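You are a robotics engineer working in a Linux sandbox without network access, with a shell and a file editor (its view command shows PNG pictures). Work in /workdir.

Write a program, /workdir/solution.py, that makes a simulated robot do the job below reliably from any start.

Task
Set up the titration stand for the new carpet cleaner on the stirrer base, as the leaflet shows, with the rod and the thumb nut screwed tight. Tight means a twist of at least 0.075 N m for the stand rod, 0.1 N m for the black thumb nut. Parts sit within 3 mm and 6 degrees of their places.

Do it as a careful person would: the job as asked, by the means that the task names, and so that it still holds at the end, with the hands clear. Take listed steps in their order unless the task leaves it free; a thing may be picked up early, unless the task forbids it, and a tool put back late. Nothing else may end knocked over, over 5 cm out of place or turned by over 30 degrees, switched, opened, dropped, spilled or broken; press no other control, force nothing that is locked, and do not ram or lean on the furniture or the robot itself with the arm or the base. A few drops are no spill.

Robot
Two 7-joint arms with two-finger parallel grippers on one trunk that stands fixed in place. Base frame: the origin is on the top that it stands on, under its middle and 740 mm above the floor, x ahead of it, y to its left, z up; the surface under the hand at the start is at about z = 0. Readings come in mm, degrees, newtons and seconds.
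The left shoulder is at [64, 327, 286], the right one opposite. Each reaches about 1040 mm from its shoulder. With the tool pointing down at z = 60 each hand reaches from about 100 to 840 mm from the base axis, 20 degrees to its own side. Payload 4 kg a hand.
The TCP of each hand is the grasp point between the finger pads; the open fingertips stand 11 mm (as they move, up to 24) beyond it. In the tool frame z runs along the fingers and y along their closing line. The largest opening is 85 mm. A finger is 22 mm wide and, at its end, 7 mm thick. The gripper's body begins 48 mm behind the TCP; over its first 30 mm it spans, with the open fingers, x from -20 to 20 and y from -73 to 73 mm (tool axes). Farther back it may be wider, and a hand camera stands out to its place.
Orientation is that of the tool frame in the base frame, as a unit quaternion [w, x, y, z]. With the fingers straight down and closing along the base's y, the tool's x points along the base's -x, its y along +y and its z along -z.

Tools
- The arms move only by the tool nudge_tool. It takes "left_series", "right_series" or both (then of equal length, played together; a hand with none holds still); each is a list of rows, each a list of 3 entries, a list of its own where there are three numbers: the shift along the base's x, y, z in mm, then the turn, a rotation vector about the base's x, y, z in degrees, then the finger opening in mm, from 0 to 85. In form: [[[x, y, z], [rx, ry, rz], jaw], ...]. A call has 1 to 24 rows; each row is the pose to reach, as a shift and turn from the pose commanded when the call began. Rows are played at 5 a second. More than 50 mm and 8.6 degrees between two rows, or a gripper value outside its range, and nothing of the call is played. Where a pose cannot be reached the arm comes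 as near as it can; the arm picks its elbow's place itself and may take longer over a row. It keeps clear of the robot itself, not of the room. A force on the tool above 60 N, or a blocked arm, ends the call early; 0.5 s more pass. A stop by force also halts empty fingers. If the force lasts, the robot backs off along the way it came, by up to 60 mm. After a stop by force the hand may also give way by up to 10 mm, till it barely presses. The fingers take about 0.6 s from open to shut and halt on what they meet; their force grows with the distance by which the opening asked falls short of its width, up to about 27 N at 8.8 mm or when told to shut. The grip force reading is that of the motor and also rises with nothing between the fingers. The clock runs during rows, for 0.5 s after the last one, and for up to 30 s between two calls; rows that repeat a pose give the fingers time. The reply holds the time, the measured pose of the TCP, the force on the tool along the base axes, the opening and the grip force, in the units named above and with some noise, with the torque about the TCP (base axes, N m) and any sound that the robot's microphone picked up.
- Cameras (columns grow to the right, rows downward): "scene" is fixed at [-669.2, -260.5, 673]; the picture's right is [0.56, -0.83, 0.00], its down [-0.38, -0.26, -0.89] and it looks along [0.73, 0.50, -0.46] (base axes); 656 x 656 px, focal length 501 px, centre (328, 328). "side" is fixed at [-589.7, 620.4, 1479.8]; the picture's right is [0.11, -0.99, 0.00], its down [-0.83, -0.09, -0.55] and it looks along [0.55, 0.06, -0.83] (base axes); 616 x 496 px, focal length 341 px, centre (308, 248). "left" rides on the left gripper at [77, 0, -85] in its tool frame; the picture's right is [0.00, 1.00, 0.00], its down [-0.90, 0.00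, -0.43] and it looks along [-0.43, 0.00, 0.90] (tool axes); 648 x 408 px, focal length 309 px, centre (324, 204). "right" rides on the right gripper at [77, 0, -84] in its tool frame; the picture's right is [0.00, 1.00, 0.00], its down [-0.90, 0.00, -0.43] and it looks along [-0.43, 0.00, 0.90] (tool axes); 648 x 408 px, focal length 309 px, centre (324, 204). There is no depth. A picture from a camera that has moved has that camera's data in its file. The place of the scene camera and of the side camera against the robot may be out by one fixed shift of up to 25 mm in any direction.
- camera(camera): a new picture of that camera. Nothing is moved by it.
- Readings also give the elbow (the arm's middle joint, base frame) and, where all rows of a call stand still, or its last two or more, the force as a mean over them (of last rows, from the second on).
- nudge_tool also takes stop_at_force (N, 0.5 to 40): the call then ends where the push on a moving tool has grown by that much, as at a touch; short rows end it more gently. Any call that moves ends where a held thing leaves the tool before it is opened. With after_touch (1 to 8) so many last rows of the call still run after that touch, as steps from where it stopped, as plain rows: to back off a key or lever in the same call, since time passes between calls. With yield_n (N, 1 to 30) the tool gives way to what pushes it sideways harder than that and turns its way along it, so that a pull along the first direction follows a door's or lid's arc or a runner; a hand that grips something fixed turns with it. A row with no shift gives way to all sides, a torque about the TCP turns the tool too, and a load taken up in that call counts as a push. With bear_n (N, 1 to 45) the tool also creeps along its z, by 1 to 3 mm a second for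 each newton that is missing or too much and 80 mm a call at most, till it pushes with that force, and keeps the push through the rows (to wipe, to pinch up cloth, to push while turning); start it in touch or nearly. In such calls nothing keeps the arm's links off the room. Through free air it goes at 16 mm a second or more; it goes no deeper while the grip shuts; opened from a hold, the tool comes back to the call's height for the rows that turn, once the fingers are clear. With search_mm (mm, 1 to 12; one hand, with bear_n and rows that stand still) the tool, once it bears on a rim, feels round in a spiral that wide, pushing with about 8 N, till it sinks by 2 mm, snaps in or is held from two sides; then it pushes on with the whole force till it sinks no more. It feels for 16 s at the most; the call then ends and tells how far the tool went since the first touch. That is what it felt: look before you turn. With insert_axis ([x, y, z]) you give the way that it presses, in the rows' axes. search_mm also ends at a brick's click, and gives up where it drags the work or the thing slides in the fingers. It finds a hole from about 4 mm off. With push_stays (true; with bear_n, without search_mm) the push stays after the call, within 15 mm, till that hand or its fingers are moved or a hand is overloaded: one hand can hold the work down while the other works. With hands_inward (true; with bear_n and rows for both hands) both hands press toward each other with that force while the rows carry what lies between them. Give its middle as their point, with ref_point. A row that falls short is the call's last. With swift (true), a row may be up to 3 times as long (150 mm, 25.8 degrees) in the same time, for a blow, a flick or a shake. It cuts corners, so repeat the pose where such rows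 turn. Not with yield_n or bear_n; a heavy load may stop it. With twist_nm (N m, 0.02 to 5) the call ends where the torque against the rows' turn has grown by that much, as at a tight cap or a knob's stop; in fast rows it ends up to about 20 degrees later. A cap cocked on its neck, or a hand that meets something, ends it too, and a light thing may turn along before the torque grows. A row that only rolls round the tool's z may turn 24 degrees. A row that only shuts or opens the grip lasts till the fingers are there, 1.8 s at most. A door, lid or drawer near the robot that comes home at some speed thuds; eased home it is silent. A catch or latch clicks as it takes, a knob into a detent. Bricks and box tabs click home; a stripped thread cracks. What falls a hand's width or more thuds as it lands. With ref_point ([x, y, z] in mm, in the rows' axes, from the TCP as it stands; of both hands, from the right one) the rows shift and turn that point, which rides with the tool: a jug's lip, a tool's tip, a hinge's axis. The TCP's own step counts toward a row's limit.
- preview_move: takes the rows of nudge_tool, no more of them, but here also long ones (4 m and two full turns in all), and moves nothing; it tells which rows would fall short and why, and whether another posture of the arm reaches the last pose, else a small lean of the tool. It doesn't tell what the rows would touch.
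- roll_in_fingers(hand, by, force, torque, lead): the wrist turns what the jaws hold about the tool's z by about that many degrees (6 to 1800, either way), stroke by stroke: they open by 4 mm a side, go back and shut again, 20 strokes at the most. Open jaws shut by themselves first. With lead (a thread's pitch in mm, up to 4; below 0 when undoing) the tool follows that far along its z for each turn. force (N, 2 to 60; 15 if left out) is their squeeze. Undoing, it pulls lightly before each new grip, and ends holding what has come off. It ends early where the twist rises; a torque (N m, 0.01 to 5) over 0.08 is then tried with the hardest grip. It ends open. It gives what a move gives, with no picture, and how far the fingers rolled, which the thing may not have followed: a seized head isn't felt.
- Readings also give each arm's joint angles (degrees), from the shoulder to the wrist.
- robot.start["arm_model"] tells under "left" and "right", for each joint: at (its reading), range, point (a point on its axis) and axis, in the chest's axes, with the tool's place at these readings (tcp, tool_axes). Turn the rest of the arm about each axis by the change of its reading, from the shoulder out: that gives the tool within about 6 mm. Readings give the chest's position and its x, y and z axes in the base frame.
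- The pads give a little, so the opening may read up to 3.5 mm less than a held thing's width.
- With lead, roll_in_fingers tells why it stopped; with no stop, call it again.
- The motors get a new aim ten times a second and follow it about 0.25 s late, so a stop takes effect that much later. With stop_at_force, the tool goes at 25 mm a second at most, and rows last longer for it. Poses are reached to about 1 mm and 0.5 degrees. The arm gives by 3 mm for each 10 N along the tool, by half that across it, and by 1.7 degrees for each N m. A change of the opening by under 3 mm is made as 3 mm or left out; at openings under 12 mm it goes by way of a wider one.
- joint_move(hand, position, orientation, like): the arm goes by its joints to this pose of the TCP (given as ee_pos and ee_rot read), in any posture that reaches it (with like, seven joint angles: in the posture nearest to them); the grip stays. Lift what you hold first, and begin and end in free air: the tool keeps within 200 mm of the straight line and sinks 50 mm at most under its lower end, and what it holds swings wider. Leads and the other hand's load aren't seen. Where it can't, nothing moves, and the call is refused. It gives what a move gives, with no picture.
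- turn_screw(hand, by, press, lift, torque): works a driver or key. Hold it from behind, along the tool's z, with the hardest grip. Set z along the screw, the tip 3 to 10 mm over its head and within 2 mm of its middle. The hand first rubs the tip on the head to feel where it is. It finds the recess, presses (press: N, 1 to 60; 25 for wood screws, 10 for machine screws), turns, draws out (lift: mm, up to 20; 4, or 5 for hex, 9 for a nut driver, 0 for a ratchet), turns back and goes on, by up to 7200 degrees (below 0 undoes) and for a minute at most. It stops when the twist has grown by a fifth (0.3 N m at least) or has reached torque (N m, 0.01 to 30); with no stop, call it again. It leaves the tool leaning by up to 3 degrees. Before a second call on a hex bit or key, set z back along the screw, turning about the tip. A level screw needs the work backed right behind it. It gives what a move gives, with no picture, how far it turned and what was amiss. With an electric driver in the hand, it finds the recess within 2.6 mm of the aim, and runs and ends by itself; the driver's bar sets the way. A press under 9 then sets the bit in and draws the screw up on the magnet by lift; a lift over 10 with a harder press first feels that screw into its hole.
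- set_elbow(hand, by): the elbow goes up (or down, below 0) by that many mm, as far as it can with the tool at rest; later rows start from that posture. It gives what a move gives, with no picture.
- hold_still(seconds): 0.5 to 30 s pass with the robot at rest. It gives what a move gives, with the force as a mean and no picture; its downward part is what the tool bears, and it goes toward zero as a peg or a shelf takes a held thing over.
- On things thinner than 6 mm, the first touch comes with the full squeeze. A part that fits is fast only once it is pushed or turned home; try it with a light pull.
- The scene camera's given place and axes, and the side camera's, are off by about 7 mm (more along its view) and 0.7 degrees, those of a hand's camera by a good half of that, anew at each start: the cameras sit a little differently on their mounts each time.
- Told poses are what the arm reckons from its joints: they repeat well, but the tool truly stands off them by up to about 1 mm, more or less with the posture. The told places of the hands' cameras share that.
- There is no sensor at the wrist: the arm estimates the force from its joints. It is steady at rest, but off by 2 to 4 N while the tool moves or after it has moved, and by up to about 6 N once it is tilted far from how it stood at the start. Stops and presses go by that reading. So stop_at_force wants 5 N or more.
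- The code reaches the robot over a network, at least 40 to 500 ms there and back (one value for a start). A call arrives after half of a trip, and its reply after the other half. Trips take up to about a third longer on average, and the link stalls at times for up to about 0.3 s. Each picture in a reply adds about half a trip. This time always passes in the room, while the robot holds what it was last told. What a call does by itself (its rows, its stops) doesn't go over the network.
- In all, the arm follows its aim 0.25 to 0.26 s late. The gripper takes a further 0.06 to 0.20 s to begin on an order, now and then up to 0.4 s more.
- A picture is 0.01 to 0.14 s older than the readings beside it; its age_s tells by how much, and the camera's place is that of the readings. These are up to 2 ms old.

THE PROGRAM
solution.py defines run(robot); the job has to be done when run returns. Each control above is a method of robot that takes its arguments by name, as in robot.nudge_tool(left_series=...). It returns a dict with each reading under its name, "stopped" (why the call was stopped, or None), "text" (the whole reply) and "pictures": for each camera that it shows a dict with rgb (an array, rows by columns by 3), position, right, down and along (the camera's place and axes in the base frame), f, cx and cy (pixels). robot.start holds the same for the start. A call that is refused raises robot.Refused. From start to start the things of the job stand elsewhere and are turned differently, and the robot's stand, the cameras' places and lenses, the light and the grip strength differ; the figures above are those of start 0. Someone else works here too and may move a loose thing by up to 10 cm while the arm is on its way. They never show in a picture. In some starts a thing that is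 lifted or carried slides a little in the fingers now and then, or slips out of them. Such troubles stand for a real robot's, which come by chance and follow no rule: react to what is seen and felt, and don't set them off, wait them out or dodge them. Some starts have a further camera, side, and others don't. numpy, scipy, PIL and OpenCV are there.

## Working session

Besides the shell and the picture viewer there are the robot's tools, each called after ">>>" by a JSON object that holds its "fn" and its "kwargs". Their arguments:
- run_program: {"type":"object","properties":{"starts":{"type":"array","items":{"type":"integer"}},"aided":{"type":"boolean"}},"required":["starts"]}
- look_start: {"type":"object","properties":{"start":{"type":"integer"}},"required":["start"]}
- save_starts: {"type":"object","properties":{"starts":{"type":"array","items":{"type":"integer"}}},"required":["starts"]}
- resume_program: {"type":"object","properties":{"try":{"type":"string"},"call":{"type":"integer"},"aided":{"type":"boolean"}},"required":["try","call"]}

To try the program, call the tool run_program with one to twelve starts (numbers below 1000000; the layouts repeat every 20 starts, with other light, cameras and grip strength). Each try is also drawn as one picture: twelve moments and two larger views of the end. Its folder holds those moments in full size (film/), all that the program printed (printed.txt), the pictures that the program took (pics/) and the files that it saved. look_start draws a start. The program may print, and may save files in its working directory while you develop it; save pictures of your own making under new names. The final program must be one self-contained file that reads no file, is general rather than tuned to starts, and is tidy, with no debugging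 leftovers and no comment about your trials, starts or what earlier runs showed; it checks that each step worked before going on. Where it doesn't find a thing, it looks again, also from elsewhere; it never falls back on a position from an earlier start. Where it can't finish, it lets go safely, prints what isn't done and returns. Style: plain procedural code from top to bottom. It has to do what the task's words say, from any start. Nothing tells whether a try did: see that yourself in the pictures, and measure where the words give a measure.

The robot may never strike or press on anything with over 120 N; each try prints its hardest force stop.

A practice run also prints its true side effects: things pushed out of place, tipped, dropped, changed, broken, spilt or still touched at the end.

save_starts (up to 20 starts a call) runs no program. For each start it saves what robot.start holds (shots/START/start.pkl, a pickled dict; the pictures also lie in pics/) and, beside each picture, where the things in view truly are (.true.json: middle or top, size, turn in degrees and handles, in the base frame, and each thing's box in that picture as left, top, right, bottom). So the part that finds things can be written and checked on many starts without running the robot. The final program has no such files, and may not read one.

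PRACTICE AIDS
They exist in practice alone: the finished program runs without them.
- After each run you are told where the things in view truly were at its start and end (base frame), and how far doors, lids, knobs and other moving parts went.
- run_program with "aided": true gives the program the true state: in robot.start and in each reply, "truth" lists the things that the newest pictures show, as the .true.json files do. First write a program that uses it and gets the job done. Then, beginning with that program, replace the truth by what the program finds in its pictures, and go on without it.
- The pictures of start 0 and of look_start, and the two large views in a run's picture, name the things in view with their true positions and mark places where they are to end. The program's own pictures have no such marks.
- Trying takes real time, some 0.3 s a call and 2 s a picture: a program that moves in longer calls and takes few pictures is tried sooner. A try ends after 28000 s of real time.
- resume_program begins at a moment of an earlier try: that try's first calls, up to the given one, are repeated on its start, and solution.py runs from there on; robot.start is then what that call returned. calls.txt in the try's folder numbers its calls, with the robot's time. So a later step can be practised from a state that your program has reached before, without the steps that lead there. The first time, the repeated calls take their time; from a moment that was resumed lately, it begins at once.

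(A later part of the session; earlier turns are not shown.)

```bash
cd /workdir && ls && ls dev dev/src runs | head -100 && wc -l dev/src/* && cat dev/src/10_shapes.py dev/src/20_kit.py
```

```text
__pycache__
dev
pics
runs
shots
solution.py
start0
dev:
build.sh
cal2.npy
cal2r.npy
fake.py
fitbase.py
fitparts.py
geo.py
m.png
mini.py
off.py
rect.py
src
truth.py

dev/src:
10_shapes.py
20_kit.py
30_body.py
40_move.py
50_plan.py
60_aided.py
70_job.py

runs:
002_start2
003_start2
004_start2
005_start2
006_start2
007_start2
008_start2
009_start2
010_start2
011_start2
012_start2
013_start2
014_start2
015_start0
016_start0
016_start1
016_start2
016_start3
017_start0
017_start1
017_start2
017_start3
017_start4
017_start5
017_start6
017_start7
017_start8
017_start9
018_start5
019_start5
020_start5
021_start10
021_start11
021_start12
021_start13
021_start14
021_start15
021_start16
021_start17
021_start18
021_start19
021_start21
021_start23
  113 dev/src/10_shapes.py
   84 dev/src/20_kit.py
  125 dev/src/30_body.py
  195 dev/src/40_move.py
   75 dev/src/50_plan.py
   65 dev/src/60_aided.py
  138 dev/src/70_job.py
  795 total
"""Set up the titration stand on the stirrer base, as the leaflet shows.

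Lengths are in mm, angles in degrees, poses are 4 x 4 matrices in the robot's base frame.
A thing's own frame has its origin under its middle, with z up. The stand's frame has x to
the right and y to the back, as seen from the front of the stirrer base.
"""
import heapq

import cv2
import numpy as np
from scipy.ndimage import map_coordinates
from scipy.optimize import least_squares
from scipy.spatial.transform import Rotation

HANDS = ("left", "right")
UP = np.array([0.0, 0.0, 1.0])


class Trouble(Exception):
    """A step did not work out."""


# ---------------------------------------------------------------- poses and solids

def turn(axis, angle):
    """Pose (or poses) turned about axis 0, 1 or 2."""
    a = np.radians(angle)
    pose = np.zeros(np.shape(a) + (4, 4)) + np.eye(4)
    i, j = (axis + 1) % 3, (axis + 2) % 3
    pose[..., i, i] = pose[..., j, j] = np.cos(a)
    pose[..., j, i] = np.sin(a)
    pose[..., i, j] = -np.sin(a)
    return pose


def at(x=0.0, y=0.0, z=0.0, yaw=0.0):
    pose = turn(2, yaw)
    pose[:3, 3] = x, y, z
    return pose


def raised(pose, height):
    return at(z=height) @ pose


def apply(pose, points):
    return np.asarray(points, float) @ np.swapaxes(pose[..., :3, :3], -1, -2) + (
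        pose[:3, 3] if pose.ndim == 2 else pose[..., None, :3, 3])


def heading(pose):
    return np.degrees(np.arctan2(pose[1, 0], pose[0, 0]))


def unit(vectors):
    return vectors / (np.linalg.norm(vectors, axis=-1, keepdims=True) + 1e-9)


def box(width, depth, bottom, top, x=0.0, y=0.0, corner=0.0, wall=0.0):
    """A solid: its centre's pose, half sizes, corner radius and, for a tube, wall thickness."""
    return at(x, y, (bottom + top) / 2), np.array([width, depth, top - bottom]) / 2, corner, wall


def cylinder(radius, bottom, top, x=0.0, y=0.0, wall=0.0):
    return box(2 * radius, 2 * radius, bottom, top, x, y, radius, wall)


def link(start, end, radius):
    """A cylinder between two points."""
    start, end = np.asarray(start, float), np.asarray(end, float)
    pose = at(*start)
    pose[:3, :3] = Rotation.align_vectors([unit(end - start)], [UP])[0].as_matrix()
    return placed(pose, [cylinder(radius, 0, np.linalg.norm(end - start))])[0]


def placed(pose, solids):
    return [(pose @ solid[0],) + solid[1:] for solid in solids]


def distance(points, solids, limit=100.0):
    """Signed distance from each point to the nearest solid, up to the limit."""
    flat = points.reshape(-1, 3)
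    nearest = np.full(len(flat), limit)
    low, high = flat.min(0) - limit, flat.max(0) + limit
    for pose, half, corner, wall in solids:
        reach = np.abs(pose[:3, :3]) @ half
        if np.any(pose[:3, 3] + reach < low) or np.any(pose[:3, 3] - reach > high):
            continue
        x, y, z = np.abs(pose[:3, :3].T @ (flat - pose[:3, 3]).T) - (half - [corner, corner, 0])[:, None]
        side = np.sqrt(np.maximum(x, 0) ** 2 + np.maximum(y, 0) ** 2) + np.minimum(np.maximum(x, y), 0) - corner
        if wall:
            side = np.abs(side + wall / 2) - wall / 2
        outside = np.sqrt(np.maximum(side, 0) ** 2 + np.maximum(z, 0) ** 2)
        np.minimum(nearest, outside + np.minimum(np.maximum(side, z), 0), out=nearest)
    return nearest.reshape(points.shape[:-1])


def clearance(poses, balls, solids):
    """Least gap between the solids and the balls (x, y, z, radius), for each pose of the balls."""
    return (distance(apply(poses, balls[:, :3]), solids) - balls[:, 3]).min(-1)


def balls_of(solids):
    """Balls that roughly fill the solids."""
    balls = []
    for pose, half, _, _ in solids:
        radius = min(half.min(), 12.0)
        steps = [np.linspace(radius - h, h - radius, int(np.ceil((h - radius) / max(radius, 6))) + 1) for h in half]
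        centres = apply(pose, np.stack(np.meshgrid(*steps), -1).reshape(-1, 3))
        balls.append(np.c_[centres, np.full(len(centres), radius)])
    return np.vstack(balls)


# ---------------------------------------------------------------- the kit

ROD_Y, RING_Y, BURETTE_Y, PROBE_Y = 70.4, -20.0, -1.7, -28.2
CUP_X, CUP_Y = 58.4, -63.4
DECK = 45.0
RACK_TOP = 94.0
SLOT_PITCH = 50.0
ROOM_BEHIND = 400.0

STAND = [box(160, 190, 0, DECK),
         cylinder(35, DECK, DECK + 13, y=RING_Y, wall=5),
         cylinder(17.1, DECK, DECK + 17, CUP_X, CUP_Y, wall=3),
         cylinder(17.1, DECK, DECK + 17, -CUP_X, CUP_Y, wall=3),
         cylinder(3, DECK, 151, y=29.1),
         cylinder(3, DECK, DECK + 13, y=ROD_Y),
         box(26, 14, 8, 36, 50, -102)]
RACK = [box(250, 34, 0, RACK_TOP), box(250, 50, 0, 6)]
LEAFLET = [box(420, 193, 0, 6, y=96.5)] + placed(turn(0, -27.0), [box(420, 120, 0, 297, y=60)])

# For each part: its solids; its width between the fingers, the height at which it is gripped and
# the directions in which the fingers may close (None: any); its seat on the stand and the turns
# about the vertical that leave it looking the same (None: any); its slot in the rack, counted
# from the stand, with the height at which it hangs there.
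PARTS = {
    "stand rod": dict(
        solids=[cylinder(6, 0, 157), cylinder(3, 157, 183)],
        width=12, grip=137, closing=None, seat=at(0, ROD_Y, DECK), same=None, slot=(0, 6)),
    "long red spacer": dict(
        solids=[cylinder(12, 0, 81)],
        width=24, grip=68, closing=None, seat=at(0, ROD_Y, DECK), same=None),
    "beaker": dict(
        solids=[cylinder(30, 0, 81, wall=3)],
        width=60, grip=70, closing=(0, 30, 45, 135, 150, 180, 210, 225, 315, 330),
        seat=at(0, RING_Y, DECK), same=(0,)),
    "stir bar": dict(
        solids=[box(29, 8, 0, 8, corner=4)],
        width=8, grip=4, closing=(0, 180), seat=at(0, RING_Y, DECK + 4), same=(0, 180)),
    "electrode head": dict(
        solids=[box(58, 135, 0, 20)],
        width=58, grip=10, closing=(90, 270), seat=at(0, 18.8, 126), same=(0,)),
    "temperature probe": dict(
        solids=[cylinder(2, 0, 80), cylinder(7, 80, 120), cylinder(4, 120, 128)],
        width=14, grip=108, closing=None, seat=at(15.5, PROBE_Y, 66), same=None, slot=(4, 14)),
    "pH electrode": dict(
        solids=[cylinder(6, 0, 84), cylinder(8.8, 84, 124), cylinder(5, 124, 134)],
        width=17.6, grip=112, closing=None, seat=at(-14.3, PROBE_Y, 62), same=None, slot=(3, 10)),
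    "short black spacer": dict(
        solids=[cylinder(12, 0, 49)],
        width=24, grip=36, closing=None, seat=at(0, ROD_Y, 146), same=None),
    "burette": dict(
        solids=[cylinder(3, 0, 36), cylinder(7.5, 36, 55), cylinder(6, 55, 164), cylinder(10, 77, 85),
                box(8, 14, 38, 54, y=12)],
        width=12, grip=146, closing=None, seat=at(0, BURETTE_Y, 110), same=(0,), slot=(1, 58)),
    "burette arm": dict(
        solids=[box(30, 102, 0, 12)],
        width=30, grip=6, closing=(90, 270), seat=at(0, 34.3, 195), same=(0, 180)),
    "thumb nut": dict(
        solids=[cylinder(15, 0, 20)],
        width=30, grip=18, closing=None, seat=at(0, ROD_Y, 207), same=None),
    "funnel": dict(
        solids=[cylinder(3, 0, 20), cylinder(11, 20, 39), cylinder(18, 39, 48)],
        width=36, grip=44, closing=None, seat=at(0, BURETTE_Y, 254), same=None, slot=(2, 74)),
    "yellow vial": dict(
        solids=[cylinder(12.5, 0, 54), cylinder(11.75, 54, 66)],
        width=25, grip=48, closing=None, seat=at(CUP_X, CUP_Y, DECK), same=None),
    "green vial": dict(
        solids=[cylinder(12.5, 0, 54), cylinder(11.75, 54, 66)],
        width=25, grip=48, closing=None, seat=at(-CUP_X, CUP_Y, DECK), same=None),
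}
SHAPES = {"stand": STAND, "rack": RACK, "leaflet": LEAFLET, **{name: part["solids"] for name, part in PARTS.items()}}

# What the program knows at the moment.
world = {}      # name -> pose of each thing that has been found and is not in a hand
state = {}      # the robot, its last readings, and for each hand its aim, jaw, load and camera


def height_of(name):
    return max(pose[2, 3] + half[2] for pose, half, _, _ in SHAPES[name])


def seat_of(name):
    return world["stand"] @ PARTS[name]["seat"]
```

```bash
cd /workdir && cat dev/src/30_body.py dev/src/40_move.py
```

```text
# ---------------------------------------------------------------- the robot's body

SHOULDER = {"left": np.array([60.0, 330.0, 286.0]), "right": np.array([60.0, -330.0, 286.0])}
SIGNS = {"left": np.array([-1, 1, 1, 1, 1, 1, 1]), "right": np.array([1, 1, -1, 1, -1, 1, -1])}
UPPER_ARM, FOREARM, WRIST = 420.8, 314.4, 309.5
LOWEST = np.array([-175, -126, -175, 2, -175, -117, -175])
HIGHEST = np.array([175, 126, 175, 145, 175, 117, 175])
SWIVELS = np.array([0.0, -15, 15, -30, 30, -50, 50])
DOWN = turn(1, 180.0)

TABLE = [box(4000, 4000, -100, 0)]
TRUNK = [cylinder(56, 0, 100), box(195, 72, 90, 132, x=-32), link([0, 0, 120], [-165, 0, 840], 22),
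         cylinder(70, 820, 1200, x=-160)] + [cylinder(52, 0, 340, *SHOULDER[hand][:2]) for hand in HANDS]
PALM = np.array(
    [(x, y, -60, 12) for x in (-8, 8) for y in (-26, -9, 9, 26)]
    + [(0, y, -84, 24) for y in (-30, 0, 30)]
    + [(0, 0, -z, 40) for z in (120, 150, 185, 225, 265)]
    + [(-45, y, -z, 14) for y in (-6, 6) for z in (96, 111)]
    + [(x, y, -z, 12) for x in (73, 90) for y in (-6, 6) for z in (94, 107)] + [(55, 0, -120, 18)]
    + [(x, y, -155, 18) for x in (42, 66) for y in (-29, 0, 29)], float)


def finger_reach(opening):
    """How far the fingertips stand beyond the TCP."""
    return np.sqrt(57.15 ** 2 - (opening / 2 - 5.5) ** 2) - 32.85


def fingers(opening):
    """Balls that fill both fingers with their linkages, in the tool's frame."""
    tip, inner = finger_reach(opening), opening / 2
    balls = [(x, inner + 3.5, tip - back, 3.5) for x in (-7.5, 0, 7.5) for back in (3.5, 10, 17)]
    balls += [(x, inner + 6, tip - back, 6) for x in (-6, 6) for back in (25, 34)]
    for share in np.linspace(0, 1, 4):
        y, z = (1 - share) * np.array([inner + 21, tip - 52]) + share * np.array([56 + opening / 12, -72])
        balls += [(-9, y, z, 10), (9, y, z, 10)]
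    return np.vstack([balls, np.array(balls) * [1, -1, 1, 1]])


def forward(hand, joints):
    """Elbow, wrist and tool pose for joint angles (one set or many)."""
    angles = np.moveaxis(np.asarray(joints, float) * SIGNS[hand], -1, 0)
    elbow = at(*SHOULDER[hand]) @ turn(2, angles[0]) @ turn(1, angles[1]) @ turn(2, angles[2]) @ at(z=UPPER_ARM)
    wrist = elbow @ turn(1, angles[3]) @ at(z=FOREARM)
    tool = wrist @ turn(2, angles[4]) @ turn(1, angles[5]) @ turn(2, angles[6]) @ at(z=WRIST, yaw=180)
    return elbow[..., :3, 3], wrist[..., :3, 3], tool


def zyz_angles(frames):
    first = np.arctan2(frames[..., 1, 2], frames[..., 0, 2])
    second = np.arccos(np.clip(frames[..., 2, 2], -1, 1))
    third = np.arctan2(frames[..., 2, 1], -frames[..., 2, 0])
    return np.degrees(np.stack([first, second, third], -1))


def wrapped(angles):
    return (angles + 180) % 360 - 180


def postures(hand, poses, swivels=SWIVELS):
    """Joint angles for tool poses, for each swivel of the elbow away from straight up."""
    poses = poses[..., None, :, :]
    wrist = poses[..., :3, 3] - WRIST * poses[..., :3, 2] - SHOULDER[hand]
    span = np.linalg.norm(wrist, axis=-1, keepdims=True)
    along = wrist / span
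    above = unit(UP - along * along[..., 2:])
    swivel = np.radians(swivels)[:, None] + 1e-4
    out = above * np.cos(swivel) + np.cross(along, above) * np.sin(swivel)
    cosine = np.clip((UPPER_ARM ** 2 + span ** 2 - FOREARM ** 2) / (2 * UPPER_ARM * span), -1, 1)
    upper = along * cosine + out * np.sqrt(1 - cosine ** 2)
    lower = unit(wrist - UPPER_ARM * upper)
    hinge = np.cross(out, along)
    shoulder = zyz_angles(np.stack([np.cross(hinge, upper), hinge, upper], -1))
    shoulder = np.where(np.abs(shoulder[..., 2:]) > 90, wrapped(shoulder * [1, -1, 1] + 180 * np.array([1, 0, 1])), shoulder)
    bend = np.degrees(np.arccos(np.clip((upper * lower).sum(-1, keepdims=True), -1, 1)))
    forearm = np.stack([np.cross(hinge, lower), hinge, lower], -2)
    return np.concatenate([shoulder, bend, zyz_angles(forearm @ poses[..., :3, :3] * [-1, -1, 1])], -1) * SIGNS[hand]


def arm_gap(hand, joints, balls, solids):
    """Least gap from the arm's links to the solids, and from the hand to its own upper arm."""
    elbow, wrist, tool = forward(hand, joints)
    upper = SHOULDER[hand] + (elbow - SHOULDER[hand])[..., None, :] * np.linspace(0.45, 1, 5)[:, None]
    lower = elbow[..., None, :] + (wrist - elbow)[..., None, :] * np.linspace(0.2, 1, 5)[:, None]
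    gap = distance(np.concatenate([upper, lower], -2), solids, 200.0).min(-1) - 58
    points = apply(tool, balls[:, :3]) - SHOULDER[hand]
    axis = unit(elbow - SHOULDER[hand])[..., None, :]
    points = points - axis * np.clip((points * axis).sum(-1, keepdims=True), 0, UPPER_ARM)
    return np.minimum(gap, (np.linalg.norm(points, axis=-1) - balls[:, 3]).min(-1) - 55)


def posture_costs(hand, poses, solids):
    """How awkward each posture is: near a limit, elbow swung out, or close to something."""
    joints = postures(hand, poses)
    room = np.minimum(joints - LOWEST, HIGHEST - joints) - [5, 5, 5, 0, 5, 5, 12]
    room[..., 3] = np.minimum(joints[..., 3] - 18, 143 - joints[..., 3])
    cost = np.exp(-np.maximum(room, 0) / 7).sum(-1) * 2 + (SWIVELS / 35) ** 2 + (joints[..., 6] / 220) ** 2
    usable = room.min(-1) > 0
    if usable.any():
        gap = arm_gap(hand, joints[usable], PALM[::2], solids)
        cost[usable] += np.where(gap > 12, 3 * np.exp(-np.maximum(gap, 0) / 35), np.inf)
    return joints, np.where(usable, cost, np.inf)


def other(hand):
    return HANDS[hand == "left"]


def arm_solids(hand, joints):
    elbow, wrist, tool = forward(hand, joints)
    return [link(SHOULDER[hand], elbow + 45 * unit(elbow - SHOULDER[hand]), 58),
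            link(elbow, wrist + 45 * unit(wrist - elbow), 55)] + placed(
        tool, [cylinder(50, -WRIST, -100), box(160, 150, -175, -45, x=22), box(44, 150, -45, 25)])


def obstacles(without=()):
    """The solids of the trunk, the wall and everything on the table."""
    solids = list(TRUNK)
    if "stand" in world:
        solids += placed(world["stand"], [box(4000, 400, 0, 2000, y=ROOM_BEHIND + 200)])
    for name, pose in world.items():
        if name not in without:
            solids += placed(pose, SHAPES[name])
    return solids


# ---------------------------------------------------------------- moving

CLUTTER = 85.0      # no loose part stands higher than this


def measured(hand):
    readings = state["readings"]
    w, x, y, z = readings[hand + "_ee_rot"]
    pose = at(*readings[hand + "_ee_pos"])
    pose[:3, :3] = Rotation.from_quat([x, y, z, w]).as_matrix()
    return pose


def joints_of(hand):
    return np.array(state["readings"][hand + "_joint angles"])


def opening_of(hand):
    return state["readings"][hand + "_opening"]


def step_between(start, end):
    """The shift and the rotation vector that lead from one pose to another."""
    return end[:3, 3] - start[:3, 3], Rotation.from_matrix(end[:3, :3] @ start[:3, :3].T).as_rotvec(degrees=True)


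def check_arrival(hand, goal):
    shift, twist = step_between(measured(hand), goal)
    if state["readings"]["stopped"] or np.linalg.norm(shift) > 4 or np.linalg.norm(twist) > 3:
        state[hand]["aim"] = measured(hand)
        raise Trouble(f"the {hand} hand did not get where it was sent")
    state[hand]["aim"] = goal


def slide(hand, goal, jaw=None, step=40.0, hold=0, force=None):
    """Move in a straight line. With a force the move ends at a touch; tells whether it did."""
    arm = state[hand]
    arm["jaw"] = arm["jaw"] if jaw is None else float(jaw)
    shift, twist = step_between(arm["aim"], goal)
    count = int(np.ceil(max(np.linalg.norm(shift) / max(step, np.linalg.norm(shift) / 20), np.linalg.norm(twist) / 8.4, 1)))
    shares = list(np.arange(1, count + 1) / count) + [1.0] * hold
    rows = [[(shift * share).tolist(), (twist * share).tolist(), arm["jaw"]] for share in shares]
    options = {} if force is None else {"stop_at_force": force}
    state["readings"] = state["robot"].nudge_tool(**{hand + "_series": rows}, **options)
    if force is not None and state["readings"]["stopped"]:
        left = (goal[:3, 3] - measured(hand)[:3, 3]) @ unit(shift)
        arm["aim"] = at(*(-left * unit(shift))) @ goal
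        return True
    check_arrival(hand, goal)
    return False


def set_jaw(hand, opening, hold=1):
    slide(hand, state[hand]["aim"], jaw=opening, hold=hold)


def hand_balls(hand):
    """Balls that fill the hand and what it holds, in the tool's frame."""
    balls = [PALM, fingers(max(opening_of(hand), 0))]
    if state[hand]["load"]:
        name, pose = state[hand]["load"]
        balls.append(balls_of(placed(pose, SHAPES[name])))
    return np.vstack(balls)


def surroundings(hand):
    return obstacles() + arm_solids(other(hand), joints_of(other(hand)))


def is_free(hand, start, end, balls, solids, needs):
    """Whether the arm stays clear on the direct way between two postures.

    Near each end the gaps may be as small as they are there; they must grow with the distance.
    """
    corners = apply(forward(hand, np.linspace(start, end, 9))[2], [[0, 0, 100], [100, 0, -90]])
    length = np.linalg.norm(np.diff(corners, axis=0), axis=-1).max(-1).sum()
    joints = np.linspace(start, end, int(length / 14) + 2)
    gaps = gaps_at(hand, joints, balls, solids)
    way = np.linspace(0, length, len(joints))[:, None] * 0.1
    return np.all(gaps >= np.minimum(needs[2], np.minimum(needs[0] + way, needs[1] + way[::-1]) - 3))


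def gaps_at(hand, joints, balls, solids):
    """For each posture: the hand's gap to the solids, the arm's, and the hand's height over the clutter."""
    tools = forward(hand, joints)[2]
    lowest = (apply(tools, balls[:, :3])[..., 2] - balls[:, 3]).min(-1)
    return np.stack([clearance(tools, balls, solids), arm_gap(hand, joints, PALM[::2], solids),
                     lowest - state["clutter"]], -1)


def route(hand, target, margin):
    """Postures that lead to the target posture through free air, or None."""
    solids, balls = surroundings(hand), hand_balls(hand)
    nodes = np.array([joints_of(hand), target])
    wanted = np.array([margin, margin, 15.0])
    vias = []
    for joints in nodes:
        tool = forward(hand, joints)[2]
        inward = unit((SHOULDER[hand] - tool[:3, 3]) * [1, 1, 0])
        vias += [at(*(inward * back + UP * up)) @ tool for up, back in ((60, 0), (140, 0), (230, 0), (140, 120), (260, 120))]
        facing = at(*SHOULDER[hand][:2], 0, np.degrees(np.arctan2(-inward[1], -inward[0])))
        roll = np.clip(joints[6] * SIGNS[hand][6], -150, 150)
        vias += [facing @ at(out, 0, up, 180) @ DOWN @ turn(2, roll) for out, up in ((250, 440), (340, 510))]
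    joints, costs = posture_costs(hand, np.array(vias), solids)
    vias = joints[np.arange(len(vias)), costs.argmin(-1)][np.isfinite(costs.min(-1))]
    if len(vias):
        nodes = np.vstack([nodes, vias[np.all(gaps_at(hand, vias, balls, solids) > 0.6 * wanted, axis=-1)]])
    gaps = gaps_at(hand, nodes, balls, solids)
    effort = np.linalg.norm((nodes[:, None] - nodes) * [1, 1, 0.6, 1, 0.4, 0.4, 0.3], axis=-1) + 20 * (1 - np.eye(len(nodes)))
    queue, reached = [(0.0, 0.0, [0])], set()
    while queue:
        _, spent, path = heapq.heappop(queue)
        here = path[-1]
        if here in reached or (here and not is_free(
                hand, nodes[path[-2]], nodes[here], balls, solids, (gaps[path[-2]], gaps[here], wanted))):
            continue
        if here == 1:
            return nodes[path]
        reached.add(here)
        for onward in set(range(len(nodes))) - reached:
            total = spent + effort[here, onward]
            heapq.heappush(queue, (total + effort[onward, 1], total, path + [onward]))
    return None


def swing(hand, start, end, goal):
    """Go by the joints, in halves where the tool would stray far from the straight line."""
    points = forward(hand, np.linspace(start, end, 9))[2][:, :3, 3]
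    stray = np.linalg.norm(points - np.linspace(points[0], points[-1], 9), axis=1).max()
    if stray > 130 or points[:, 2].min() < points[[0, -1], 2].min() - 25:
        middle = (start + end) / 2
        swing(hand, start, middle, forward(hand, middle)[2])
        swing(hand, middle, end, goal)
        return
    x, y, z, w = Rotation.from_matrix(goal[:3, :3]).as_quat().tolist()
    try:
        state["readings"] = state["robot"].joint_move(
            hand=hand, position=goal[:3, 3].tolist(), orientation=[w, x, y, z], like=end.tolist())
    except state["robot"].Refused as refusal:
        raise Trouble(f"the {hand} arm cannot move there: {refusal}") from None
    check_arrival(hand, goal)


def travel(hand, goal, swivel=None):
    """Bring the tool to a pose through free air."""
    if swivel is None:
        joints, costs = posture_costs(hand, goal[None], surroundings(hand))
        if not np.isfinite(costs.min()):
            raise Trouble(f"a place is out of the {hand} hand's reach")
        swivel = SWIVELS[costs.argmin()]
    for margin in (30.0, 18.0, 10.0):
        path = route(hand, postures(hand, goal, np.array([swivel]))[0], margin)
        if path is not None:
            break
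    else:
        raise Trouble(f"the {hand} arm finds no free way")
    for i in range(1, len(path)):
        swing(hand, path[i - 1], path[i], goal if i == len(path) - 1 else forward(hand, path[i])[2])


def near_shoulder(hand, bearing, out, up, lean=0.0, roll=0.0):
    """A tool pose on a bearing from the shoulder; unrolled, the camera is on the far side."""
    return at(*SHOULDER[hand][:2], 0, bearing) @ at(out, 0, up) @ turn(1, -lean) @ turn(2, 180 + roll) @ DOWN


def bearing_to(hand, pose):
    x, y = pose[:2, 3] - SHOULDER[hand][:2]
    return np.degrees(np.arctan2(y, x))


def rest_pose(hand):
    """Where a hand waits: swung outward from the stand, as far as the wall allows."""
    outward = 1 if hand == "left" else -1
    for away in range(0, 140, 5):
        pose = near_shoulder(hand, bearing_to(hand, world["stand"]) + outward * away, 270, 400)
        if (np.linalg.inv(world["stand"]) @ pose)[1, 3] > ROOM_BEHIND - 150:
            break
    return pose


def park(hand):
    pose = rest_pose(hand)
    if np.linalg.norm(measured(hand)[:3, 3] - pose[:3, 3]) > 30:
        travel(hand, pose, 0.0)


def draw_in(hand):
    """Lift the hand and bring it close to its shoulder."""
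    pose = state[hand]["aim"]
    slide(hand, raised(pose, max(0.0, 380 - pose[2, 3])))
    close = pose.copy()
    close[:3, 3] = near_shoulder(hand, bearing_to(hand, pose), 250, 400)[:3, 3]
    slide(hand, close)
```

```bash
cd /workdir && cat dev/src/50_plan.py dev/src/60_aided.py dev/src/70_job.py; cat dev/build.sh dev/off.py
```

```text
# ---------------------------------------------------------------- choosing grips

TILTS = np.array([0.0, 12, -12, 24, -24, 36, -36, 48, -48, 60, -60])
YAWS = np.arange(0.0, 360, 15)


def grip_on(name, yaw, tilt, pose=np.eye(4)):
    """The tool's pose in a part's frame, drawn back far enough for the fingertips to clear the table."""
    part = PARTS[name]
    tip = finger_reach(part["width"])
    grip = at(z=part["grip"], yaw=yaw) @ turn(1, -tilt) @ DOWN @ at(z=12 - tip)
    lowest = apply(pose @ grip, [[-11, 0, tip], [11, 0, tip]])[:, 2].min()
    return np.linalg.inv(pose) @ raised(pose @ grip, max(0.0, 1.8 - lowest))


def free_height(name, pose, solids):
    """How far a part must be over this pose to be clear of everything on its way up."""
    heights = np.arange(20.0, 320, 5)
    gaps = clearance(np.array([raised(pose, h) for h in heights]), balls_of(SHAPES[name]), solids)
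    tight = np.nonzero(gaps < 6)[0]
    return max(40.0, heights[tight[-1]] + 16) if len(tight) else 40.0


def stroke_costs(name, poses, opening, rise, solids, own, others):
    """Cost of each tool pose for each hand, with the straight way up from it, and the best swivel."""
    width = PARTS[name]["width"]
    jaws = np.vstack([fingers(width), fingers(opening)])
    gap = np.minimum(clearance(poses, PALM, solids + TABLE + own), clearance(poses, jaws, solids))
    for height in np.arange(12, rise + 12, 12):
        open_ones = gap > 1.5
        if open_ones.any():
            gap[open_ones] = np.minimum(gap[open_ones], clearance(
                raised(poses[open_ones], height), np.vstack([PALM, jaws]), solids))
    usable = gap > 1.5
    costs, swivels = {}, {}
    for hand in HANDS:
        costs[hand], swivels[hand] = np.full(gap.shape, np.inf), np.zeros(gap.shape, int)
        if usable.any():
            low_joints, low = posture_costs(hand, poses[usable], solids + others[hand])
            high_joints, high = posture_costs(hand, raised(poses[usable], rise), solids + others[hand])
            cost = np.where(np.abs(high_joints - low_joints)[..., 4:].max(-1) < 60, (low + high) / 2, np.inf)
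            costs[hand][usable] = cost.min(-1) + 10 * np.exp(-gap[usable] / 4) + np.exp(-gap[usable] / 15)
            swivels[hand][usable] = cost.argmin(-1)
    return costs, swivels, gap


def plan_move(name, goal, same, hands=HANDS):
    """Choose the hand and the grip with which a part goes from where it is to the goal."""
    part, start = PARTS[name], world[name]
    solids = obstacles(without=[name])
    others = {hand: arm_solids(other(hand), state[other(hand)]["rest"]) for hand in HANDS}
    yaws = YAWS if part["closing"] is None else np.array(part["closing"], float)
    grips = np.array([[grip_on(name, yaw, tilt, start) for yaw in yaws] for tilt in TILTS])
    opening = min(85.0, part["width"] + 18)
    over_top = height_of(name) - part["grip"] + 45
    above = max(over_top, CLUTTER + 30 - start[2, 3] - part["grip"])
    lift = max(free_height(name, start, solids), above, CLUTTER + 15 - start[2, 3])
    hover = max(free_height(name, goal, solids), over_top, CLUTTER + 15 - goal[2, 3])
    picks = stroke_costs(name, start @ grips, opening, lift, solids, placed(start, part["solids"]), others)
    puts = stroke_costs(name, goal @ grips, part["width"] + 10, hover, solids, placed(goal, part["solids"]), others)
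    turned = (yaws[None, :] - yaws[:, None]) % 360
    allowed = np.where(np.isin(turned, same), 0, np.inf) if same else np.zeros(turned.shape)
    plans = []
    for hand in hands:
        total = picks[0][hand][:, :, None] + puts[0][hand][:, None, :] + allowed
        total += ((TILTS / 24) ** 2 + (TILTS != 0) * 0.5)[:, None, None]
        t, i, j = np.unravel_index(total.argmin(), total.shape)
        if np.isfinite(total[t, i, j]):
            plans.append(dict(cost=total[t, i, j], hand=hand, grip=grips[t, i], turn=turned[i, j], tilt=TILTS[t],
                              opening=opening, above=above, lift=lift, hover=hover,
                              swivels=(SWIVELS[picks[1][hand][t, i]], SWIVELS[puts[1][hand][t, j]]),
                              gaps=(picks[2][t, i], puts[2][t, j])))
    return min(plans, key=lambda plan: plan["cost"], default=None)


TRUE = {'titration beaker':'beaker','large stir bar':'stir bar','long red spacer':'long red spacer','short black spacer':'short black spacer','electrode head':'electrode head','plug-head pH electrode':'pH electrode','temperature probe':'temperature probe','short burette':'burette','burette arm':'burette arm','burette funnel':'funnel','green cleaner vial':'green vial','yellow cleaner vial':'yellow vial','stand rod':'stand rod','black thumb nut':'thumb nut','leaflet':'leaflet','titration stirrer base':'stand'}
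import pickle, time
META = []
np.set_printoptions(precision=2, suppress=True, linewidth=200)
def note(*a):
    with open('log.txt', 'a') as f: print('%6.1f' % state['readings']['time_s'], *a, file=f)
def true_poses(reply):
    W = {}
    for t in reply.get('truth', []):
        if t['name'] in TRUE and 'centre' in t:
            n = TRUE[t['name']]
            W[n] = at(t['centre'][0], t['centre'][1], t['foot_top_z'][0], t['yaw']) @ at(y={'stand': 6.5, 'burette': -4.5, 'leaflet': -96.5}.get(n, 0))
    return W
def look(hand, tag=''):
    r = state['robot'].camera(camera=hand)
    META.append(dict(hand=hand, tag=tag, pic=r['pictures'][hand], truth=r.get('truth'), tool=measured(hand), opening=opening_of(hand), joints={h: joints_of(h) for h in HANDS}, load=state[hand]['load'], world=dict(world), t=state['readings']['time_s']))
    with open('meta.pkl', 'ab') as f: pickle.dump(META.pop(), f)
    state['last'] = r
    return true_poses(r)
def info(name):
    return [(t['centre'], t['yaw'], t['tilt'], t['foot_top_z']) for t in state['last'].get('truth', []) if TRUE.get(t['name']) == name]
def locate(name, hand, tag):
    W = look(hand, tag + ':' + name)
    for n in W:
        if n in world and np.linalg.norm(W[n][:2, 3] - world[n][:2, 3]) > 5: note('  shifted', n, W[n][:3, 3] - world[n][:3, 3], info(n)); world[n] = W[n]
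    if name not in W: note('  not in view', name)
def check_load(hand, tag):
    name, pose = state[hand]['load']
    W = look(hand, tag + ':' + name)
    note('  load', tag, name, 'op', opening_of(hand), 'F', state['readings'][hand + '_ft_force'], (W[name][:3, 3] - (measured(hand) @ pose)[:3, 3]) if name in W else None, 'dyaw %.0f' % wrapped(heading(W[name]) - heading(measured(hand) @ pose)) if name in W else '', info(name))
    if abs(opening_of(hand) - PARTS[name]['width'] + 1) > 4: raise Trouble('slipped')
def check_seat(name, hand):
    W = look(hand, 'seat:' + name)
    note('SEAT', name, *([(np.linalg.inv(seat_of(name)) @ W[name])[:3, 3], 'yaw %.0f' % wrapped(heading(W[name]) - heading(seat_of(name)))] if name in W else []), info(name))
def view_pose(target, span, elevation, bearing):
    pose = at(*target, bearing) @ turn(1, elevation + 25.5 - 90) @ DOWN
    return at(*(-pose[:3, :3] @ (np.array([-0.43, 0, 0.903]) * span + [77, 0, -85]))) @ pose
def visit(hand, pose, tag):
    solids = surroundings(hand)
    if clearance(pose, hand_balls(hand), solids) < 30: return note('skip', tag)
    try: travel(hand, pose)
    except Trouble as t: return note('skip', tag, t)
    return look(hand, tag)
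def survey():
    seen = {}
    for hand in HANDS: draw_in(hand)
    for bearing, out in ((-45, 290), (-20, 290), (-60, 400)):
        seen.update(visit('left', near_shoulder('left', bearing, out, 380, 25), 'find') or {})
        if 'stand' in seen: break
    world['stand'] = seen['stand']; world['rack'] = world['stand'] @ at(250, 40)
    for hand in HANDS: state[hand]['rest'] = postures(hand, rest_pose(hand))[0]
    FAN = dict(left=[(-15, 290), (15, 290), (45, 290), (30, 580), (7, 580), (-16, 580), (-40, 580), (-72, 330)],
               right=[(-20, 330), (10, 330), (40, 330), (75, 250), (55, 540), (25, 580)])
    for hand in HANDS:
        park(other(hand))
        for bearing, out in FAN[hand]:
            seen.update(visit(hand, near_shoulder(hand, bearing, out, 350 if out > 500 else 380, 25), 'survey') or {})
    world.update(seen); state['clutter'] = CLUTTER
    note('missing', [n for n in SHAPES if n not in world])
    for hand in HANDS[::-1]:
        park(other(hand))
        x, y = world['stand'][:2, 3] - SHOULDER[hand][:2]
        b = np.degrees(np.arctan2(y, x))
        for roll, elevation, span in ((-135, 70, 270), (-70, 60, 270), (0, 88, 250), (0, 55, 270), (70, 60, 270), (135, 70, 270)):
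            visit(hand, view_pose(apply(world['stand'], [0, 0, DECK]), span, elevation, b + 180 + roll), 'cal')
# ---------------------------------------------------------------- handling the parts

def pick(name, goal, same):
    plan = plan_move(name, goal, same)
    if plan is None:
        raise Trouble(f"no grip on the {name} was found")
    hand, part = plan["hand"], PARTS[name]
    note('plan', name, hand, 'tilt', plan['tilt'], 'cost %.1f' % plan['cost'], np.round(plan['gaps']), np.array(plan['swivels']), plan['lift'], plan['hover'])
    park(other(hand))
    set_jaw(hand, plan["opening"], hold=0)
    for _ in range(4):
        before = world[name]
        travel(hand, raised(world[name] @ plan["grip"], plan["above"]), plan["swivels"][0])
        locate(name, hand, 'hover')
        if np.linalg.norm(before[:3, 3] - world[name][:3, 3]) < 8:
            break
        note('MOVED', name)
        return pick(name, goal, same)
    grasp = world[name] @ plan["grip"]
    low = height_of(name) - part["grip"] + 25
    slide(hand, raised(grasp, low))
    before = world[name]
    locate(name, hand, 'low')
    if np.linalg.norm(before[:3, 3] - world[name][:3, 3]) > 4:
        note('MOVED LOW', name)
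        slide(hand, raised(grasp, plan["above"]))
        return pick(name, goal, same)
    if slide(hand, grasp, step=10, force=10):
        slide(hand, raised(grasp, plan["above"]))
        raise Trouble(f"the fingers met something at the {name}")
    set_jaw(hand, max(0.0, part["width"] - 12), hold=2)
    if abs(opening_of(hand) - part["width"] + 1) > 4:
        set_jaw(hand, plan["opening"])
        slide(hand, raised(grasp, plan["above"]))
        raise Trouble(f"the fingers did not close on the {name}")
    state[hand]["load"] = name, np.linalg.inv(measured(hand)) @ world.pop(name)
    check_load(hand, 'gripped')
    slide(hand, raised(grasp, plan["lift"]), step=20)
    check_load(hand, 'lifted')
    return plan


def feel_for_hole(hand):
    rows = [[[0, 0, 0], [0, 0, 0], state[hand]["jaw"]]] * 3
    before = measured(hand)
    state["readings"] = state["robot"].nudge_tool(
        **{hand + "_series": rows}, bear_n=8, search_mm=4, insert_axis=[0, 0, -1])
    state[hand]["aim"] = measured(hand)
    note('SEARCH', np.round(measured(hand)[:3, 3] - before[:3, 3], 1))


def put(name, plan, goal, slack=2.5):
    hand = plan["hand"]
    tool = goal @ turn(2, plan["turn"]) @ plan["grip"]
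    travel(hand, raised(tool, plan["hover"]), plan["swivels"][1])
    check_load(hand, 'over')
    note('err', np.round(np.r_[step_between(raised(tool, plan["hover"]), measured(hand))], 2))
    if name == "stir bar":
        slide(hand, tool, step=10, force=8)
    else:
        for attempt in range(4):
            aim = state[hand]["aim"]
            slide(hand, raised(aim, tool[2, 3] - 4 - aim[2, 3]), step=5, force=8)
            short = measured(hand)[2, 3] - tool[2, 3]
            note('down', name, 'short %.1f' % short, state["readings"][hand + "_ft_force"], np.round(measured(hand)[:2, 3] - tool[:2, 3], 1))
            if short < slack:
                break
            if attempt:
                check_load(hand, 'stuck')
                note(info('burette'))
                if attempt == 2:
                    raise Trouble('stuck')
                feel_for_hole(hand)
    set_jaw(hand, PARTS[name]["width"] + (4 if name == "stir bar" else 10))
    state[hand]["load"] = None
    slide(hand, raised(state[hand]["aim"], tool[2, 3] + plan["hover"] - state[hand]["aim"][2, 3]), step=25)
    world[name] = seat_of(name) @ turn(2, plan["turn"])
    check_seat(name, hand)
    return measured(hand)[2, 3], short if name != "stir bar" else 0


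STROKE = 150


def screw(name, torque, rise):
    part = PARTS[name]
    solids = obstacles(without=[name])
    sweep = np.arange(0.0, STROKE + 1, 15)
    grips = np.array([[world[name] @ grip_on(name, yaw - roll, 0.0) for roll in sweep] for yaw in YAWS])
    others = {hand: arm_solids(other(hand), state[other(hand)]["rest"]) for hand in HANDS}
    costs, _, gap = stroke_costs(name, grips, part["width"] + 10, 70, solids, [], others)
    best = []
    for hand in HANDS:
        smooth = np.abs(np.diff(postures(hand, grips)[:, :, 0, 6], axis=1)).max(-1) < 30
        total = np.where(smooth, costs[hand].mean(-1) + costs[hand].max(-1), np.inf)
        best.append((total.min(), hand, total.argmin()))
    cost, hand, i = min(best)
    note('screw', name, hand, cost, gap[i].min())
    park(other(hand))
    set_jaw(hand, part["width"] + 10, hold=0)
    start = raised(grips[i, 0], rise)
    travel(hand, raised(start, 70), 0.0)
    slide(hand, start, step=10, force=10)
    rolled = 0.0
    while rolled < 360 * (rise + 4):
        reply = state["readings"] = state["robot"].roll_in_fingers(hand=hand, by=STROKE, force=15, torque=torque, lead=1.0)
        state[hand]["aim"], state[hand]["jaw"] = measured(hand), part["width"] + 10
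        rolled += reply["fingers rolled"]
        if reply["stopped"] or abs(reply["fingers rolled"] - STROKE) > 2:
            note('roll', rolled, reply.get('fingers rolled'), reply.get('strokes'), reply['stopped'], np.round(measured(hand)[:3, 3] - grips[i, 0, :3, 3], 1), reply[hand + '_ft_torque'], [(k, reply[k]) for k in reply if 'sound' in k or 'heard' in k])
        if reply["stopped"]:
            break
        slide(hand, raised(start, -min(rolled / 360, rise + 1)))
    slide(hand, raised(state[hand]["aim"], 70), step=25)
    check_seat(name, hand)


def run(robot):
    state.update(robot=robot, readings=robot.start, clutter=285.0)
    for hand in HANDS:
        state[hand] = dict(aim=measured(hand), jaw=85.0, load=None)
    survey()
    for name, part in PARTS.items():
        try:
            goal = raised(seat_of(name), 40 if name == "stir bar" else 0)
            plan = pick(name, goal, part["same"])
            threaded = name in ("stand rod", "thumb nut")
            _, short = put(name, plan, goal, 16 if threaded else 2.5)
            if threaded:
                screw(name, 0.11 if name == "stand rod" else 0.14, short)
        except Trouble as trouble:
            note('TROUBLE', name, trouble)
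            print('TROUBLE', name, trouble)
            note(state["readings"]["text"])
            if 'no grip' not in str(trouble):
                return
    for hand in HANDS:
        park(hand)
#!/bin/sh
cat /workdir/dev/src/*.py > /workdir/solution.py; python3 -m py_compile /workdir/solution.py; wc -l /workdir/solution.py
# offline helpers: load the sources into one namespace
import sys,glob,types,json,pickle,numpy as np
sys.path.insert(0,'/workdir/dev')
from truth import truth,start
np.set_printoptions(precision=2,suppress=True,linewidth=170)
def load(skip=('9',)):
    M=types.ModuleType('sol')
    for f in sorted(glob.glob('/workdir/dev/src/*.py')):
        if not f.split('/')[-1].startswith(skip): exec(compile(open(f).read(),f,'exec'),M.__dict__)
    return M
NAMES={'titration beaker':'beaker','large stir bar':'stir bar','long red spacer':'long red spacer','short black spacer':'short black spacer','electrode head':'electrode head','plug-head pH electrode':'pH electrode','temperature probe':'temperature probe','short burette':'burette','burette arm':'burette arm','burette funnel':'funnel','green cleaner vial':'green vial','yellow cleaner vial':'yellow vial','stand rod':'stand rod','black thumb nut':'thumb nut','leaflet':'leaflet','titration stirrer base':'stand'}
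def pose_of(M,t):
    n=NAMES[t['name']]; T=M.at(t['centre'][0],t['centre'][1],t['foot_top_z'][0],t['yaw'])
    return T@M.at(y={'stand':6.5,'burette':-4.5,'leaflet':-96.5}.get(n,0))
def true_world(M,things):
    W={NAMES[t['name']]:pose_of(M,t) for t in things if t['name'] in NAMES and 'centre' in t}
    if 'stand' in W: W['rack']=W['stand']@M.at(250,40)
    return W
```

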